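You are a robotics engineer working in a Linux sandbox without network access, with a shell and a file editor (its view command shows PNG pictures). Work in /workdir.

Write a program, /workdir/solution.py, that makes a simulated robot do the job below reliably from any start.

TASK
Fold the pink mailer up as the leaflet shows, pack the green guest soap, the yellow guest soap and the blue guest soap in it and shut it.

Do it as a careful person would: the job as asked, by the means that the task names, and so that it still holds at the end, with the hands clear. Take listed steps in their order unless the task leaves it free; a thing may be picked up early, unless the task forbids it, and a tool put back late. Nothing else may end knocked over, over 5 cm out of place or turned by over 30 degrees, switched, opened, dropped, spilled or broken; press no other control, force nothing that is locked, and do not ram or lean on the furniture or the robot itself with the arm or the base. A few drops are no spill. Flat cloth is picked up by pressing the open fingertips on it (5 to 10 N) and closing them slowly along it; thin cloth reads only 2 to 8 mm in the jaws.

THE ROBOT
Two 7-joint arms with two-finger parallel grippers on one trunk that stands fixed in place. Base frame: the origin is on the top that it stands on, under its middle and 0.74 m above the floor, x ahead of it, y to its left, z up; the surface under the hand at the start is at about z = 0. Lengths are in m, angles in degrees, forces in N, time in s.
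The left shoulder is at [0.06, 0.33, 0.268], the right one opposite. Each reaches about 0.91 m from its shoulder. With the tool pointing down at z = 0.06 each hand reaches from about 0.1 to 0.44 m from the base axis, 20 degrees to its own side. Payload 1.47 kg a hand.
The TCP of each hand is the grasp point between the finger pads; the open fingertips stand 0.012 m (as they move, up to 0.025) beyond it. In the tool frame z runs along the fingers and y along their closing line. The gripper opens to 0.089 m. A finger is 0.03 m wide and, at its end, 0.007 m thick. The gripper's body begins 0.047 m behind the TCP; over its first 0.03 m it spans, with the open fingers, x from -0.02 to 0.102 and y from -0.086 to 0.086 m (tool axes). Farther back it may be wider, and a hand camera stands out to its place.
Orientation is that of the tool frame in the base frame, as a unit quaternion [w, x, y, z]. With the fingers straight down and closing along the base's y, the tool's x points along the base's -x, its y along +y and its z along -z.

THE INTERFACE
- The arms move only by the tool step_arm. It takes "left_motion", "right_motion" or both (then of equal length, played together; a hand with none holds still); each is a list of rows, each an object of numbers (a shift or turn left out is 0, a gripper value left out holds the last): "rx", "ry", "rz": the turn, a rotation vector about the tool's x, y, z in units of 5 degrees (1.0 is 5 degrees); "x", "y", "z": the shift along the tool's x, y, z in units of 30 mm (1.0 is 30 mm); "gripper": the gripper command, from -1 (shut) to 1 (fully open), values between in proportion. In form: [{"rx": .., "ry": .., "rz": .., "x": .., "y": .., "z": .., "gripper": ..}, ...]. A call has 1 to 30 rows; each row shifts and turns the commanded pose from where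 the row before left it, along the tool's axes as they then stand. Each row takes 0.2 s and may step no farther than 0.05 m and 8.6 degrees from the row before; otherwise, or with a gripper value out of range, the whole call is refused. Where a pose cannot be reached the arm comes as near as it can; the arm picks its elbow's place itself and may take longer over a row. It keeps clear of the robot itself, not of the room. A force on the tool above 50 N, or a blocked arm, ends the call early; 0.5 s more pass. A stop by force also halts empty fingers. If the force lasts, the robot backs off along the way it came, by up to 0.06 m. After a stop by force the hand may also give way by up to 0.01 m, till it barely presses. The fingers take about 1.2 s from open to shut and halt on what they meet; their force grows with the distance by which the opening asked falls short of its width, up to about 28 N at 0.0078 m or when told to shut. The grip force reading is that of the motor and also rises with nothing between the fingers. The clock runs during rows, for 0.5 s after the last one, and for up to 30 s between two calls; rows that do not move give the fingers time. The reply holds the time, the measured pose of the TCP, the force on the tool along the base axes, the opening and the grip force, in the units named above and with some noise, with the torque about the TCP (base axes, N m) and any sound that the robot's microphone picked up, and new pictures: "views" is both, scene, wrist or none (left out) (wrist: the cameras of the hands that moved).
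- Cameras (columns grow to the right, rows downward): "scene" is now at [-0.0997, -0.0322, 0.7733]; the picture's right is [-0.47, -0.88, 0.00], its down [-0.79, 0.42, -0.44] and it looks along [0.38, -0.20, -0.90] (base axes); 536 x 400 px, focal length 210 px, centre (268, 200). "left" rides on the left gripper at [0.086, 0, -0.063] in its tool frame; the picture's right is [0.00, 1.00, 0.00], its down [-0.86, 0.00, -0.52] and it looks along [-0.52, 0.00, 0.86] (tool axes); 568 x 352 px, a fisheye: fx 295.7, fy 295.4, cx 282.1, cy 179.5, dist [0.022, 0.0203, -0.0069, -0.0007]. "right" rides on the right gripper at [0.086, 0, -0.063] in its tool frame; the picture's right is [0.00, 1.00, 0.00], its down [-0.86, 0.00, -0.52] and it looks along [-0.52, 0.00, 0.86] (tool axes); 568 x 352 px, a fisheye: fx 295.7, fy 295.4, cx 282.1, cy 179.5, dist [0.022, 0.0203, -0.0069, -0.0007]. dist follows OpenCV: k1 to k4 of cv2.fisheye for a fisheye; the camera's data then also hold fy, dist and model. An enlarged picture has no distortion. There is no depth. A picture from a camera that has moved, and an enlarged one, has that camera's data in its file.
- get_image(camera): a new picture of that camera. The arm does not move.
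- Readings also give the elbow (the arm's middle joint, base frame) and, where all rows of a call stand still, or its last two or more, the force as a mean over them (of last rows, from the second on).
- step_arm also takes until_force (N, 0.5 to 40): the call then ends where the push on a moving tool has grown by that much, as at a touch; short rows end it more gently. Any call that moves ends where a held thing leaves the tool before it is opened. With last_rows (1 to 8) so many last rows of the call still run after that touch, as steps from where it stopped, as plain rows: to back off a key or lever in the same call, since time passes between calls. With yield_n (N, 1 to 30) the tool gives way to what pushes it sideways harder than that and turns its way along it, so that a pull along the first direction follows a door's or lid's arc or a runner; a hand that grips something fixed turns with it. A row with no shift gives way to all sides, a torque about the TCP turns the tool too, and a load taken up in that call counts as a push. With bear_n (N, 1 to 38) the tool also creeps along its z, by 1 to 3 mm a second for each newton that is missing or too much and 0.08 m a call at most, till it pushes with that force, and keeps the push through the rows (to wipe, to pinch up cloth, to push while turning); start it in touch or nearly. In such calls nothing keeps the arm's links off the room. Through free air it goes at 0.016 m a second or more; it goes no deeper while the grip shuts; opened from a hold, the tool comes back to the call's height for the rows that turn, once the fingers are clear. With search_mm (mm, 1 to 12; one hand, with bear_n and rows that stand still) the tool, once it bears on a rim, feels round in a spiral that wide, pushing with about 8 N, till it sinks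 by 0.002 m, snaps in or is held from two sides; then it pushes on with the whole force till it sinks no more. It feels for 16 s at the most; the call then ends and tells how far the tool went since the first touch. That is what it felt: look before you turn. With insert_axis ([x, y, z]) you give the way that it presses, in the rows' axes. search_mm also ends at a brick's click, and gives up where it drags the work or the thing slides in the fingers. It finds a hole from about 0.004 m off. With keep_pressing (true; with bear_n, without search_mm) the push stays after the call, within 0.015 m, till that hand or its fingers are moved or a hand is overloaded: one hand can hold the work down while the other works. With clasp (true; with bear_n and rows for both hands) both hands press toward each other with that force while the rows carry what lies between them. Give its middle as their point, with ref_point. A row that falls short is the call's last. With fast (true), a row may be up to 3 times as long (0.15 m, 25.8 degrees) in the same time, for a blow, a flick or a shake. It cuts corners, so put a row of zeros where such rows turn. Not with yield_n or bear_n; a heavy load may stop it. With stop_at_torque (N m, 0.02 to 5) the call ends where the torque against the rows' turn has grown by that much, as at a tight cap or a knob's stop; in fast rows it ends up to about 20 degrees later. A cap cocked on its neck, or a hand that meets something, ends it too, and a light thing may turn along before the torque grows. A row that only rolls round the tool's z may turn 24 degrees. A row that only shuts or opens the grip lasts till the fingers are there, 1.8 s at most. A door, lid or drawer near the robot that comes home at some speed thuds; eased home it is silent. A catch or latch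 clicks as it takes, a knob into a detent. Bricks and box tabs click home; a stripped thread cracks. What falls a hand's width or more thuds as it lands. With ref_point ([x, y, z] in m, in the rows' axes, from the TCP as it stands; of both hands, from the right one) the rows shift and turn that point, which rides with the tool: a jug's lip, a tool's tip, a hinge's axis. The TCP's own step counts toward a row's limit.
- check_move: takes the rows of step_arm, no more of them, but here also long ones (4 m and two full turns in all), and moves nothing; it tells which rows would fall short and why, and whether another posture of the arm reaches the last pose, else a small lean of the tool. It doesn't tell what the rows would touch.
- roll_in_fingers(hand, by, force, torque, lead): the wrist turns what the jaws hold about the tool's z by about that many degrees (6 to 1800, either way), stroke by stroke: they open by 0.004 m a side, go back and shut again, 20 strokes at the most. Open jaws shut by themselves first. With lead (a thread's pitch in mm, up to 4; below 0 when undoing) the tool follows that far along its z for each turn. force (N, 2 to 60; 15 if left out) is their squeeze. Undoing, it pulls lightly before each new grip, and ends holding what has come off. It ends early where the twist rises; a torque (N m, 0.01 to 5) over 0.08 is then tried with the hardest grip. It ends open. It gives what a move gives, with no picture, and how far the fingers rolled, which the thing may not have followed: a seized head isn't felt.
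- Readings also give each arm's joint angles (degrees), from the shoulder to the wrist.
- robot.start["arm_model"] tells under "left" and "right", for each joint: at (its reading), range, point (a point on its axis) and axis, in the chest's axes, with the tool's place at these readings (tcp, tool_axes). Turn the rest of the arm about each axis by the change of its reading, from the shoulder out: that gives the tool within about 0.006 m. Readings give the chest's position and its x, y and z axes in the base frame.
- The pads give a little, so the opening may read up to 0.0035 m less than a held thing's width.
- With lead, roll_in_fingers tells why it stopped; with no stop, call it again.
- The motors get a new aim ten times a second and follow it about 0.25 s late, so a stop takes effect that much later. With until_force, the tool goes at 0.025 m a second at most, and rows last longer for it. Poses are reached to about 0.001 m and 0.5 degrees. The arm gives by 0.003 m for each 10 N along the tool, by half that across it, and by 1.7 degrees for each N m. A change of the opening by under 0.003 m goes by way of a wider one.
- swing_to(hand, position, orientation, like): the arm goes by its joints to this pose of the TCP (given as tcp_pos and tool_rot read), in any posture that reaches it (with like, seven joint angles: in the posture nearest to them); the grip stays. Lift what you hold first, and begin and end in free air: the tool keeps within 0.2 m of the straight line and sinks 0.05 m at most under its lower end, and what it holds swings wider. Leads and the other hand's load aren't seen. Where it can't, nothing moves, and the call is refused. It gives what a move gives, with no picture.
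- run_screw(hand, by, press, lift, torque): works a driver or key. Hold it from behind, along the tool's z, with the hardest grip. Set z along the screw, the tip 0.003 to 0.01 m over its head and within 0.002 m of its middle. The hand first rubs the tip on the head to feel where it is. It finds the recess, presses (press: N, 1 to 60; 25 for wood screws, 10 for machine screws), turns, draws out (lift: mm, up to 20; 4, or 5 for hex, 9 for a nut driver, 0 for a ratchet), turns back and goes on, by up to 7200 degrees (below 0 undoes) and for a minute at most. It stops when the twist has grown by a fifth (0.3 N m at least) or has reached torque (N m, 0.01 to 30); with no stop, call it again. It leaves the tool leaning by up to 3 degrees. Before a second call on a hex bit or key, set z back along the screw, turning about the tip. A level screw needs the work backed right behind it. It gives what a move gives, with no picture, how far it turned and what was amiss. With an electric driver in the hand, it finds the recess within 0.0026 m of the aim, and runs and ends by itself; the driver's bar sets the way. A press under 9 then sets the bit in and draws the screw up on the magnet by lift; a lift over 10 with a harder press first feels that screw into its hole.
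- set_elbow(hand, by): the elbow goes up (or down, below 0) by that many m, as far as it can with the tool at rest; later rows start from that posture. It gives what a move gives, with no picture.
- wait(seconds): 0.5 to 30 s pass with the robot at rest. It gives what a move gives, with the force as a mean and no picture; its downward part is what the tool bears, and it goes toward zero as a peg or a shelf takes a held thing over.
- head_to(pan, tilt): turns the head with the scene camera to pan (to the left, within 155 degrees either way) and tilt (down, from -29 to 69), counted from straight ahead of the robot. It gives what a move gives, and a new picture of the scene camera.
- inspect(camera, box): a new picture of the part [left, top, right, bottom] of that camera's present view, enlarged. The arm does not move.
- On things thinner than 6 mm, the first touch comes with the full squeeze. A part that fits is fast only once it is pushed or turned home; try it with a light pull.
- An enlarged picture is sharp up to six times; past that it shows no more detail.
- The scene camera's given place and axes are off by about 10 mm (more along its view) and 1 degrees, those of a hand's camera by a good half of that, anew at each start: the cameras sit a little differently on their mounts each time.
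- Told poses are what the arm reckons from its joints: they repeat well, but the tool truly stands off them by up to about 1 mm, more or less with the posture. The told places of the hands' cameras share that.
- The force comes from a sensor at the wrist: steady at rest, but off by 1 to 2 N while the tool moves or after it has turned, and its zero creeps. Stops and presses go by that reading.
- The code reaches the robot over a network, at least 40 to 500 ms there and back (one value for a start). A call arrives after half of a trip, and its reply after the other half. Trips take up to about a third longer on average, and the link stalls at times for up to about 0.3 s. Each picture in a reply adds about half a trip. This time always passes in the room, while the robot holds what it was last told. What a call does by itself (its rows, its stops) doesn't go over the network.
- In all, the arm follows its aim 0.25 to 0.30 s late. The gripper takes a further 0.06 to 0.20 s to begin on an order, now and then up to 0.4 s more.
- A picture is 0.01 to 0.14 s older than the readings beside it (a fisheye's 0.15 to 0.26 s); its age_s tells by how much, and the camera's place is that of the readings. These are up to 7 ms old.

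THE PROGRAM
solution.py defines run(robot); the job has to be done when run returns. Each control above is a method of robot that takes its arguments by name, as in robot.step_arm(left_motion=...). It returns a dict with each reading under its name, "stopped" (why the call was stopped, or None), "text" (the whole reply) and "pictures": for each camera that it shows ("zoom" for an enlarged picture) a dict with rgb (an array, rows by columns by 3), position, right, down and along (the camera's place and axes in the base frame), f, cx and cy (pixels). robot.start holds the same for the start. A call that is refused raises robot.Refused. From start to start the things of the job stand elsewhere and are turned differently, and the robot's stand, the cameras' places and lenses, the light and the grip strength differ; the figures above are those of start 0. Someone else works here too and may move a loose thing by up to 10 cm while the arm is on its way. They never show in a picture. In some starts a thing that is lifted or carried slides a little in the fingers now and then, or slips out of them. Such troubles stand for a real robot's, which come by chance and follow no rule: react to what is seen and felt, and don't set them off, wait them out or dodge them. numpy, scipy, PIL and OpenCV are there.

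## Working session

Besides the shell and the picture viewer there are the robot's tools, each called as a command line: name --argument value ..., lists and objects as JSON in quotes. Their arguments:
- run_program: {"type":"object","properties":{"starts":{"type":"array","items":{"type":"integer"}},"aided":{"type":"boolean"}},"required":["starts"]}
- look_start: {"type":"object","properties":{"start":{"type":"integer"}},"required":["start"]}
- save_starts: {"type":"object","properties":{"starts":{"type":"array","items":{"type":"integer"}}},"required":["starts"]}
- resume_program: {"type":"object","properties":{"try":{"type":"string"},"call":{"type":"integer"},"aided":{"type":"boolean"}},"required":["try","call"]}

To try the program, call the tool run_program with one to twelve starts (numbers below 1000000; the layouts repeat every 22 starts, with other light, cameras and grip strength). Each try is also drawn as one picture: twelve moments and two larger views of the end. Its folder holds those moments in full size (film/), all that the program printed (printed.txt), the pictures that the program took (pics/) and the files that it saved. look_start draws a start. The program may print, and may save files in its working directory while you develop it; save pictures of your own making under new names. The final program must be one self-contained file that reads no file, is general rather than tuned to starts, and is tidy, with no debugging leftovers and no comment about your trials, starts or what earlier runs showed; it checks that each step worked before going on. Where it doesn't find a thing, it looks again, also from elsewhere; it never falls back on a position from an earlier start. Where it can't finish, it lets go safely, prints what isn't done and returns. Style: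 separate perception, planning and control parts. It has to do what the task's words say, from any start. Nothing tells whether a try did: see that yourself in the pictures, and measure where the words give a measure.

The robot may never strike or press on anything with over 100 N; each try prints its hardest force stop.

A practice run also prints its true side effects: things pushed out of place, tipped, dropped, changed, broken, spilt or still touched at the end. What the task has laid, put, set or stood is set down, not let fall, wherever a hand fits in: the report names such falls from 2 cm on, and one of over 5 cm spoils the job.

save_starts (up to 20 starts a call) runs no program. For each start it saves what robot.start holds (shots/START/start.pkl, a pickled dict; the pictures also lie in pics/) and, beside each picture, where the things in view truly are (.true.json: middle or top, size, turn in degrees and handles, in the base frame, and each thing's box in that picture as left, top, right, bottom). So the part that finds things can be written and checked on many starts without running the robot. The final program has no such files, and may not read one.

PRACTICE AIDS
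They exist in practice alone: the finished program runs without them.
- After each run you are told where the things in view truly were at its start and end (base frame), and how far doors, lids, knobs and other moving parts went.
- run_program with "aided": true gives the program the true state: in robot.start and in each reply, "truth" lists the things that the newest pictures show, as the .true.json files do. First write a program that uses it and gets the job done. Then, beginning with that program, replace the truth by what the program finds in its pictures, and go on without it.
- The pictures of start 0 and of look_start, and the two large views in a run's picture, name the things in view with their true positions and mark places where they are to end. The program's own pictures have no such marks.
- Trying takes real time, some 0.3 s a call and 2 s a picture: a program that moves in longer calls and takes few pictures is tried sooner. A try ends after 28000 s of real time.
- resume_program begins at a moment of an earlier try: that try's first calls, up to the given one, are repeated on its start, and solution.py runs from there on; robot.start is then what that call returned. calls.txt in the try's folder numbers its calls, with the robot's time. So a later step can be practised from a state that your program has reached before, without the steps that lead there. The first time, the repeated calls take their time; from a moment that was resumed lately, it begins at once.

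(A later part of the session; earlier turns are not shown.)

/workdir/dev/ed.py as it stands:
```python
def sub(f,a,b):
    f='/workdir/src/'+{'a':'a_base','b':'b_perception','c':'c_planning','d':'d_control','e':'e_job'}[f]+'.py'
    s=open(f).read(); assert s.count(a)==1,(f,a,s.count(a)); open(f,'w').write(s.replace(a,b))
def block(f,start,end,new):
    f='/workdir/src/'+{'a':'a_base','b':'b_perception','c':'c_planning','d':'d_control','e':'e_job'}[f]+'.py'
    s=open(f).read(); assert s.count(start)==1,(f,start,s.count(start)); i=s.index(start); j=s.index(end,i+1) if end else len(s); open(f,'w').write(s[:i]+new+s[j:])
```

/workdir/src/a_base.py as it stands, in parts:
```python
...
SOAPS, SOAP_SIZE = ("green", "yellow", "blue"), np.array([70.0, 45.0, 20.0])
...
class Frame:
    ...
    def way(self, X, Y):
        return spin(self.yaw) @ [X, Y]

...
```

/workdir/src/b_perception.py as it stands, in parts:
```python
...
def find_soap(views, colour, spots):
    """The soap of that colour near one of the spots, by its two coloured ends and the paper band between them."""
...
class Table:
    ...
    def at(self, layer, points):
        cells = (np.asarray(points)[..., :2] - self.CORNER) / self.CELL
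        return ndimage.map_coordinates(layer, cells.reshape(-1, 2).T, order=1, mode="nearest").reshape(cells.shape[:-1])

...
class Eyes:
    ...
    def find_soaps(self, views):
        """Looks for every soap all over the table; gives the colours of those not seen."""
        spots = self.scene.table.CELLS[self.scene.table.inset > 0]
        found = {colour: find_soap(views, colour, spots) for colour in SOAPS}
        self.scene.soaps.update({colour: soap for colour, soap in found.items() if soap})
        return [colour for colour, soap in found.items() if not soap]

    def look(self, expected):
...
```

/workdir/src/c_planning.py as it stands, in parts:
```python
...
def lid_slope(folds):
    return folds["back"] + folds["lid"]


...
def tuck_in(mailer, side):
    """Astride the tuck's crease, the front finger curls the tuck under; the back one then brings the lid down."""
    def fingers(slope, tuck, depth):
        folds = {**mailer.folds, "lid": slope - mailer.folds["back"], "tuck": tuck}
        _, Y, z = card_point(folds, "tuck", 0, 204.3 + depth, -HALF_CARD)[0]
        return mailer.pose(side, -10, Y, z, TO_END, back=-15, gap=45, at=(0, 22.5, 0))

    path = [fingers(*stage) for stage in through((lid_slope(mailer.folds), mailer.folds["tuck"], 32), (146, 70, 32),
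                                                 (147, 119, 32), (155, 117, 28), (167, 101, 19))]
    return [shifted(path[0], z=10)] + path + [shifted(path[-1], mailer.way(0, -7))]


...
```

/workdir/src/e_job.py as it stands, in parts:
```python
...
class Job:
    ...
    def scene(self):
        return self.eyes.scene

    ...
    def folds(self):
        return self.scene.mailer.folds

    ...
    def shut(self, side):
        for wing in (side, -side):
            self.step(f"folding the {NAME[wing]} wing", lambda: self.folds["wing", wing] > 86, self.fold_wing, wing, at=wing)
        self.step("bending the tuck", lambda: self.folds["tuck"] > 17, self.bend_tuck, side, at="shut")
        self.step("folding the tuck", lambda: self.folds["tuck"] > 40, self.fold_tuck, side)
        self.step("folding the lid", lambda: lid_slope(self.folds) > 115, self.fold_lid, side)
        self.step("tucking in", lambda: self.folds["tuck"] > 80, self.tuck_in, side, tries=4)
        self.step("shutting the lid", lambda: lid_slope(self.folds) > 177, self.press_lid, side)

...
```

```bash
cd /workdir && python3 - <<'E'
import sys; sys.path.insert(0,'dev')
from ed import *
sub('c','(147, 119, 32), (155, 117, 28), (167, 101, 19)','(147, 127, 32), (155, 131, 28), (167, 114, 19)')
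sub('c','mailer.way(0, -7))]','mailer.way(0, -10))]')
sub('e','lambda: self.folds["tuck"] > 80','lambda: lid_slope(self.folds) > 155')
sub('b','''        found = {colour: find_soap(views, colour, spots) for colour in SOAPS}
        self.scene.soaps.update({colour: soap for colour, soap in found.items() if soap})
        return [colour for colour, soap in found.items() if not soap]
''','''        for colour in SOAPS:
            soap = find_soap(views, colour, table.CELLS[table.inset > 8])
            if soap and table.at(table.inset, soap.xy) > 8:
                self.scene.soaps[colour] = soap
''')
sub('b','''        """Looks for every soap all over the table; gives the colours of those not seen."""
        spots = self.scene.table.CELLS[self.scene.table.inset > 0]
''','''        """Looks for every soap all over the mat."""
        table = self.scene.table
''')
E
cat /tmp/lay.py | head -20; python3 /tmp/lay.py | cut -c1-200; cat /tmp/t3.py
```

```text
import json,glob,numpy as np
L={}
for i in range(22):
    T={}
    for f in glob.glob('/workdir/shots/%d/pics/*.true.json'%i):
        for t in json.load(open(f))['things']: T[t['name']]=t
    g=lambda n:('(%4d,%4d,%4d)'%(T[n]['centre'][0]*1000,T[n]['centre'][1]*1000,T[n]['yaw']) if n in T else '       ?        ')
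    print('%2d'%i,'M',g('pink mailer'),'Lf',g('mailer leaflet'),'C',g('coffee soap bar'),'S',*[g(c+' guest soap') for c in('green','yellow','blue')],[n for n in T if not n.startswith('pink') and 'guest' not in n and n not in('mailer leaflet','coffee soap bar')])
 0 M ( 106,-160, -77) Lf ( 506,-253, -82) C ( 378, 230, -92) S ( 140, 206,  92) ( 283,  79,  18) ( 159,-508, 170) []
 1 M ( 142,-131, -84) Lf ( 519, -49, -94) C ( 378, 280, -92) S ( 297, 123,  48) (  17, 218, 141) ( 250,-337,-127) []
 2 M ( 126,-131, -96) Lf ( 496,-241,-100) C ( 378, 230, -92) S ( 252, 125,-144) ( 136, 158, -82) ( 264,-462,  91) []
 3 M ( 146, 171,  92) Lf        ?         C        ?         S ( 164,-280, -13) ( 148,-144, 175) (  97, 501, -23) []
 4 M ( 107, 146, -87) Lf ( 484, 214, -82) C        ?         S ( 260, 403,-145) ( 159, 479, 163) ( 110,-174, -45) []
 5 M ( 141,-133,  71) Lf        ?         C (-128,-580,  88) S (  72,-490, -75) ( 227,-483,-163) ( 110, 125, -66) []
 6 M ( 114, 103, -91) Lf ( 476, 197, -96) C ( 378, 530, -92) S ( 219, 372,-147) ( 107, 474,-109) ( 333,-160, 132) []
 7 M ( 164,-118, 110) Lf        ?         C ( -78,-530,  88) S (  57,-512, 124) ( 176,-514, -63) (   2, 120, -82) []
 8 M ( 124,  61, -96) Lf ( 491, -82, -93) C ( 378, 430, -92) S ( 289, 354,  83) ( 207, 347,  97) ( 171,-203,  -1) []
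 9 M ( 110, 151, -95) Lf ( 456,  52,-100) C ( 378, 530, -92) S ( 214, 475,-135) (  58, 537, -12) ( 220, -76,-143) []
10 M ( 134,-137, -95) Lf ( 491,-228, -89) C ( 378, 230, -92) S ( 299, 117,-168) (  96, 170, -83) ( 257,-416, -81) []
11 M ( 153,-144, -93) Lf ( 501,-133, -91) C ( 378, 230, -92) S ( 267,  63, -88) (  94, 178,  68) ( 196,-431,-133) []
12 M ( 155, 151, -59) Lf ( 511, 195, -91) C ( 378, 630, -92) S ( 233, 556,-136) ( 130, 664,  79) ( 348, -21, -76) []
13 M ( 146,-118, -68) Lf ( 512,-210, -94) C ( 378, 230, -92) S ( 104, 143,  48) ( 284, 232, -72) ( 224,-389, -42) []
14 M ( 179,-127, 109) Lf        ?         C (-128,-480,  88) S (  94,-469,  63) ( 212,-416, -77) (  58, 168, 107) []
15 M ( 145, -91, -69) Lf ( 482,-213,-104) C ( 378, 230, -92) S ( 244, 174,  36) ( 104, 168, -33) ( 209,-464, -15) []
16 M ( 143, -45, -88) Lf ( 503, -93, -92) C ( 378, 330, -92) S ( 342, 171,-135) ( 182, 256,   6) ( 217,-326, 120) []
17 M ( 146,  -9, -96) Lf ( 503,  30, -81) C ( 378, 330, -92) S ( 308, 194,  11) ( 191, 273,-173) ( 370,-271,-147) []
18 M ( 125,  64, -83) Lf ( 493, 171, -97) C        ?         S ( 159, 512, -73) (  50, 492,-137) ( 275,-238, -85) []
19 M ( 211, -78, 102) Lf        ?         C ( -28,-480,  88) S ( 201,-417,-145) ( 290,-405,  84) ( 225, 336,  30) []
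20 M ( 134, 133, -98) Lf ( 494, 103, -91) C ( 378, 530, -92) S ( 178, 525, -72) ( 289, 393, 166) ( 284,-109, 164) []
21 M ( 133, 114, -84) Lf ( 468, 230, -79) C ( 378, 530, -92) S ( 255, 354,  51) ( 125, 482,  91) ( 272,-146, -18) []
exec(open('dev/pv.py').read())
ims=[]
for n in (3,5,12):
    S,P=load_sc(n,'p'); st=P.stations['flat']; print(n)
    _f=P.is_free; L=[]
    def f(side,path,margin=4):
        points = np.vstack([hand_points(pose) for pose in sampled([at_height(path[0], CRUISE), *path], 40, 20)])
        L.append((side,path[0][:4].round().tolist(),path[-1][:4].round().tolist(),round(S.room_around(points).min()),round(S.to_soaps(points).min()),np.round(P.rehearse(side,path)[0]))); return _f(side,path,margin)
    P.is_free=f
    for k in range(8):
        L.clear()
        if P.can_clasp(st): print('  clasp ok'); break
        print('    clasp',L); L.clear()
        t=time.time()
        try: s,path=P.next_push(st)
        except Trouble as e: print(e,*L[:12],sep='\n'); ims.append(plan_map(S)[80:480,200:600]); break
        ims.append(plan_map(S,paths=[path])[80:480,200:600])
        tu=Frame(*path[-1][:2],S.mailer.yaw+path[-1][3]-path[1][3]); S.mailer=Mailer(*tu.placed(-S.mailer.local(path[1][:2])),tu.yaw); print('  push',s,path[0][:2].round(),path[-1][:2].round(),S.mailer.xy.round(),round(S.mailer.yaw),round(time.time()-t,1),len(L))
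ims+=[ims[0]*0]*(-len(ims)%4)
cv2.imwrite('/tmp/m.png',np.vstack([np.hstack(ims[i:i+4]) for i in range(0,len(ims),4)]))
```

```bash
cd /workdir && wc -l src/*.py && cat src/a_base.py
```

```text
  301 src/a_base.py
  432 src/b_perception.py
  528 src/c_planning.py
  172 src/d_control.py
  425 src/e_job.py
 1858 total
"""Fold the pink mailer as its leaflet shows, pack the three guest soaps in it and shut it.

Lengths are in mm, angles in degrees and forces in N. The file has five parts: models, perception,
planning, control and the job itself.

A hand's pose is an array of seven numbers: the point between its fingertips (x, y, z), the bearing of its
camera, the lean of its wrist toward x and toward y, and the gap between its fingers.
"""
import heapq
import itertools
import math
import re

import cv2
import numpy as np
from scipy import ndimage
from scipy.spatial.transform import Rotation

# ======================================================================================================
# Models: geometry, the robot and the things
# ======================================================================================================

LEFT, RIGHT = -1, 1
NAME = {LEFT: "left", RIGHT: "right"}
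WIDE = 88.8                                 # gap of the open fingers
PAD = 6.4                                   # thickness of a fingertip
BLADE = 15.0                                # half the width of a fingertip
TO_END, TO_MIDDLE, TO_FRONT = 0, 180, 270   # which way a hand's camera points over the mailer
POSTS = np.array([(0, 0), (60, 330), (60, -330)])   # the mast and the bases of the arms
SOAPS, SOAP_SIZE = ("green", "yellow", "blue"), np.array([70.0, 45.0, 20.0])


class Trouble(Exception):
    """A move did not go as planned."""


def sin(angle):
    return math.sin(math.radians(angle))


def cos(angle):
    return math.cos(math.radians(angle))


def wrap(angle):
    return (angle + 180) % 360 - 180


def bearing(vector):
    return math.degrees(math.atan2(vector[1], vector[0]))


def spin(angle):
    return np.array([[cos(angle), -sin(angle)], [sin(angle), cos(angle)]])


def turn(rotation_vector):
    return Rotation.from_rotvec(np.radians(rotation_vector)).as_matrix()


def shifted(pose, xy=(0, 0), z=0):
    return pose + np.array([xy[0], xy[1], z, 0, 0, 0, 0])


def at_height(pose, z):
    return shifted(pose, z=z - pose[2])


def with_gap(pose, gap):
    return np.append(pose[:6], gap)


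def finger_reach(gap):
    """How far the fingertips stand beyond the TCP."""
    return float(np.interp(gap, [0, 20, 40, 60, 75, WIDE], [24.5, 25.3, 24.3, 21.2, 17.4, 12.3]))


def tool_axes(pose):
    c, s = cos(pose[3]), sin(pose[3])
    return turn([-pose[5], pose[4], 0]) @ np.array([[c, s, 0], [s, -c, 0], [0, 0, -1]])


def tcp_of(pose):
    axes = tool_axes(pose)
    return pose[:3] - axes[:, 2] * finger_reach(pose[6]), axes


def pose_change(a, b):
    change = b - a
    change[3] = wrap(change[3])
    return change


def steps_needed(a, b, pace, turn_pace=7):
    change = pose_change(a, b)
    return max(1, math.ceil(np.linalg.norm(change[:3]) / pace), math.ceil(np.linalg.norm(change[3:6]) / turn_pace))


def between(a, b, steps):
    """Even steps from pose a to pose b; the fingers go to their new gap at once."""
    return [with_gap(b - pose_change(a, b) * (1 - k / steps), b[6]) for k in range(1, steps + 1)]


def sampled(path, pace, turn_pace):
    legs = [between(a, b, steps_needed(a, b, pace, turn_pace)) for a, b in zip(path, path[1:])]
    return sum(legs, [path[0]])


def block_points(*limits):
    """A grid of points through a block, given the low and high end along each axis."""
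    lines = [np.linspace(low, high, 2 + int((high - low) / 22)) for low, high in limits]
    return np.stack(np.meshgrid(*lines), -1).reshape(-1, len(limits))


HAND_SHAPES = {}


def hand_points(pose):
    """Points that fill the hand: fingers, knuckles, body, plug and camera."""
    gap = round(pose[6])
    if gap not in HAND_SHAPES:
        half, body = gap / 2, 47.5 + finger_reach(gap)
        points = np.vstack([
            block_points((-BLADE, BLADE), (half, half + PAD), (0, 41)),
            block_points((-8, 8), (half + PAD, half + 13.4), (10, 41)),
            block_points((-14, 14), (half, half + 26), (50, 60)),
            block_points((-7, 7), (40, 50 + 0.39 * gap), (58 + 0.15 * gap, 72 + 0.15 * gap)),
            block_points((-23, 23), (0, 48), (body, body + 30)),
            block_points((-30, 30), (0, 46), (body + 30, body + 75)),
            block_points((-32, 32), (0, 32), (body + 75, body + 220)),
            block_points((-53, -30), (0, 13), (body + 29, body + 75)),
            block_points((30, 80), (0, 10), (body + 45, body + 70)),
            block_points((72, 103), (0, 12), (body + 13, body + 50))])
        HAND_SHAPES[gap] = np.vstack([points * [1, 1, -1], points * [1, -1, -1]])
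    return pose[:3] + HAND_SHAPES[gap] @ tool_axes(pose).T


class Frame:
    """A place and a turn on the table."""

    def __init__(self, x, y, yaw):
        self.xy, self.yaw = np.array([x, y], float), float(yaw)

    def way(self, X, Y):
        return spin(self.yaw) @ [X, Y]

    def point(self, X, Y, z=0):
        return np.append(self.xy + self.way(X, Y), z)

    def placed(self, points):
        return np.concatenate([points[..., :2] @ spin(self.yaw).T + self.xy, points[..., 2:]], -1)

    def local(self, points):
        return np.concatenate([(points[..., :2] - self.xy) @ spin(self.yaw), points[..., 2:]], -1)

    def toward(self, other, part):
        return Frame(*(self.xy + (other.xy - self.xy) * part), self.yaw + wrap(other.yaw - self.yaw) * part)

    def off(self, other, radius=150):
        """How far a point at that radius may lie from where the other frame would put it."""
        return np.linalg.norm(self.xy - other.xy) + radius * abs(math.radians(wrap(self.yaw - other.yaw)))

    def pose(self, side, X, Y, z, camera, out=0, back=0, gap=0, at=(0, 0, 0)):
        """A pose as for the right hand, mirrored for the left one; `at` is the point of the fingers that is meant."""
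        pose = np.array([*self.point(side * X, Y, z), self.yaw + 90 + side * (camera - 90),
                         *self.way(side * out, back), gap])
        if any(at):
            pose[:3] -= tool_axes(pose) @ [at[0], side * at[1], at[2]]
        return pose


def mailer_panels():
    """The flat blank: each panel's parent, a point of its crease, the way to its free edge, and its outline.

    X runs along the box toward the right arm, and Y from the middle of the bottom toward the lid.
    """
    def across(half):
        return half + [(-x, y) for x, y in half[::-1]]

    def along(half):
        return half + [(x, -y) for x, y in half[::-1]]

    panels = {
        "bottom": (None, (0, 0), (0, 1), across([(103.2, -51.5), (103.2, 51.5)])),
        "front": ("bottom", (0, -51.5), (0, -1),
                  across([(100, -51.5), (100, -104.5), (11, -104.5), (8, -97), (3, -94)])),
        "back": ("bottom", (0, 51.5), (0, 1), across([(100, 51.5), (100, 104.5)])),
        "lid": ("back", (0, 104.5), (0, 1), across([(92, 104.5), (92, 204.3)])),
        "tuck": ("lid", (0, 204.3), (0, 1), across([(87.5, 204.3), (86.7, 232), (84.5, 240), (78.5, 247), (69, 250)])),
    }
    ear = [(100, 54.7), (143.5, 54.7), (147, 58), (147, 87.8), (123, 100.7), (100, 102.7)]
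    wing = [(92, 107), (103, 110), (114, 118), (126, 131), (135.7, 148), (135.7, 182), (92, 197)]
    for side in NAME:
        for name, parent, outline in (
                ("front ear", "front", [(x, -y) for x, y in ear]),
                ("back ear", "back", ear),
                ("wing", "lid", wing),
                ("outer", "bottom", along([(103.2, 53), (156.2, 53)])),
                ("top", ("outer", side), along([(156.2, 48.7), (163.2, 48.5)])),
                ("inner", ("top", side), along([(163.2, 48.5), (214.2, 47), (214.2, 10), (217, 8.5)]))):
            panels[name, side] = (parent, (side * outline[0][0], 0), (side, 0), [(side * x, y) for x, y in outline])
    return {name: (parent, crease, out, np.array(outline, float))
            for name, (parent, crease, out, outline) in panels.items()}


PANELS = mailer_panels()
HALF_CARD = 1.5


def outline_distance(points, outline):
    """How far flat points lie outside an outline; below zero inside it."""
    sides = np.roll(outline, -1, 0) - outline
    to = points[:, None, :2] - outline
    along = np.clip((to * sides).sum(2) / (sides * sides).sum(1), 0, 1)
    distance = np.linalg.norm(to - along[..., None] * sides, axis=2).min(1)
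    cross = sides[:, 0] * to[..., 1] - sides[:, 1] * to[..., 0]
    crossings = ((to[..., 1] < 0) != (to[..., 1] < sides[:, 1])) & (cross * sides[:, 1] > 0)
    return np.where(crossings.sum(1) % 2, -distance, distance)


class Mailer(Frame):
    """Where the mailer lies and how far each of its creases is folded."""

    def __init__(self, x, y, yaw, folds=()):
        super().__init__(x, y, yaw)
        self.folds = {**dict.fromkeys(PANELS, 0.0), **dict(folds)}

    def moved(self, place):
        return Mailer(*place.xy, place.yaw, self.folds)

    def folded(self, folds):
        return Mailer(*self.xy, self.yaw, {**self.folds, **dict(folds)})

    def panel_frames(self):
        """For each panel, the turn and shift that take a point (X, Y, 0) of the flat blank to the base frame."""
        frames = {None: (turn([0, 0, self.yaw]), self.point(0, 0, HALF_CARD))}
        folds = turn([np.array([out[1], -out[0], 0]) * self.folds[name] for name, (_, _, out, _) in PANELS.items()])
        for fold, (name, (parent, crease, _, _)) in zip(folds, PANELS.items()):
            axes, origin = frames[parent]
            crease = np.append(crease, 0)
            frames[name] = axes @ fold, origin + axes @ (crease - fold @ crease)
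        del frames[None]
        return frames

    def distance(self, points):
        """How near the points come to the card."""
        gaps = []
        for name, (axes, origin) in self.panel_frames().items():
            flat = (points - origin) @ axes
            beside = np.maximum(outline_distance(flat, PANELS[name][3]), 0)
            gaps.append(np.hypot(beside, np.maximum(abs(flat[:, 2]) - HALF_CARD, 0)))
        return np.min(gaps, 0)


def soap_distance(soap, points):
    beyond = abs(soap.local(points) - [0, 0, SOAP_SIZE[2] / 2]) - SOAP_SIZE / 2
    return np.linalg.norm(np.maximum(beyond, 0), axis=-1)


class Arm:
    """The kinematics of one arm."""

    def __init__(self, model, chest):
        self.at, self.limits = np.array(model["at"]), np.array(model["range"])
        self.points = (np.array(model["point"]) + chest) * 1000
        self.axes = np.array(model["axis"]) / np.linalg.norm(model["axis"], axis=1)[:, None]
        self.tcp = (np.array(model["tcp"]) + chest) * 1000
        self.tool = np.array(model["tool_axes"]).T
        self.base = self.points[0, :2]

    def forward(self, joints):
        """The TCP, the tool's axes, and a point and the direction of each joint's axis."""
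        axes, origin, points, directions = np.eye(3), np.zeros(3), [], []
        for point, axis, step in zip(self.points, self.axes, turn(self.axes * (joints - self.at)[:, None])):
            points.append(axes @ point + origin)
            directions.append(axes @ axis)
            origin, axes = origin + axes @ (point - step @ point), axes @ step
        return axes @ self.tcp + origin, axes @ self.tool, np.array(points), np.array(directions)

    def follow(self, joints, pose, swivel=None):
        """The joint angles that reach a pose with the least motion, or None; `swivel` is a wish for the third."""
        goal, axes = tcp_of(pose)
        for _ in range(40):
            tcp, tool, points, directions = self.forward(joints)
            miss = np.append((goal - tcp) / 300, Rotation.from_matrix(axes @ tool.T).as_rotvec())
            jacobian = np.vstack([np.cross(directions, tcp - points).T / 300, directions.T])
            inverse = jacobian.T @ np.linalg.inv(jacobian @ jacobian.T + 1e-4 * np.eye(6))
            step = np.degrees(inverse @ miss)
            if swivel is not None:
                step += (np.eye(7) - inverse @ jacobian)[2] * (swivel - joints[2])
            size = np.abs(step).max()
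            joints = joints + step * 15 / max(size, 15)
            if size < 1:
                return joints
        return None

    def posture(self, pose, swivel):
        sense, heading = self.axes[0, 2], bearing(pose[:2] + 4 * pose[4:6] - self.base)
        guess = np.array([sense * heading, -25, 0, 145, 0, 50, sense * wrap(heading - pose[3])])
        joints = self.follow(guess, pose, swivel)
        return None if joints is None else np.append(joints[:6], wrap(joints[6]))
```

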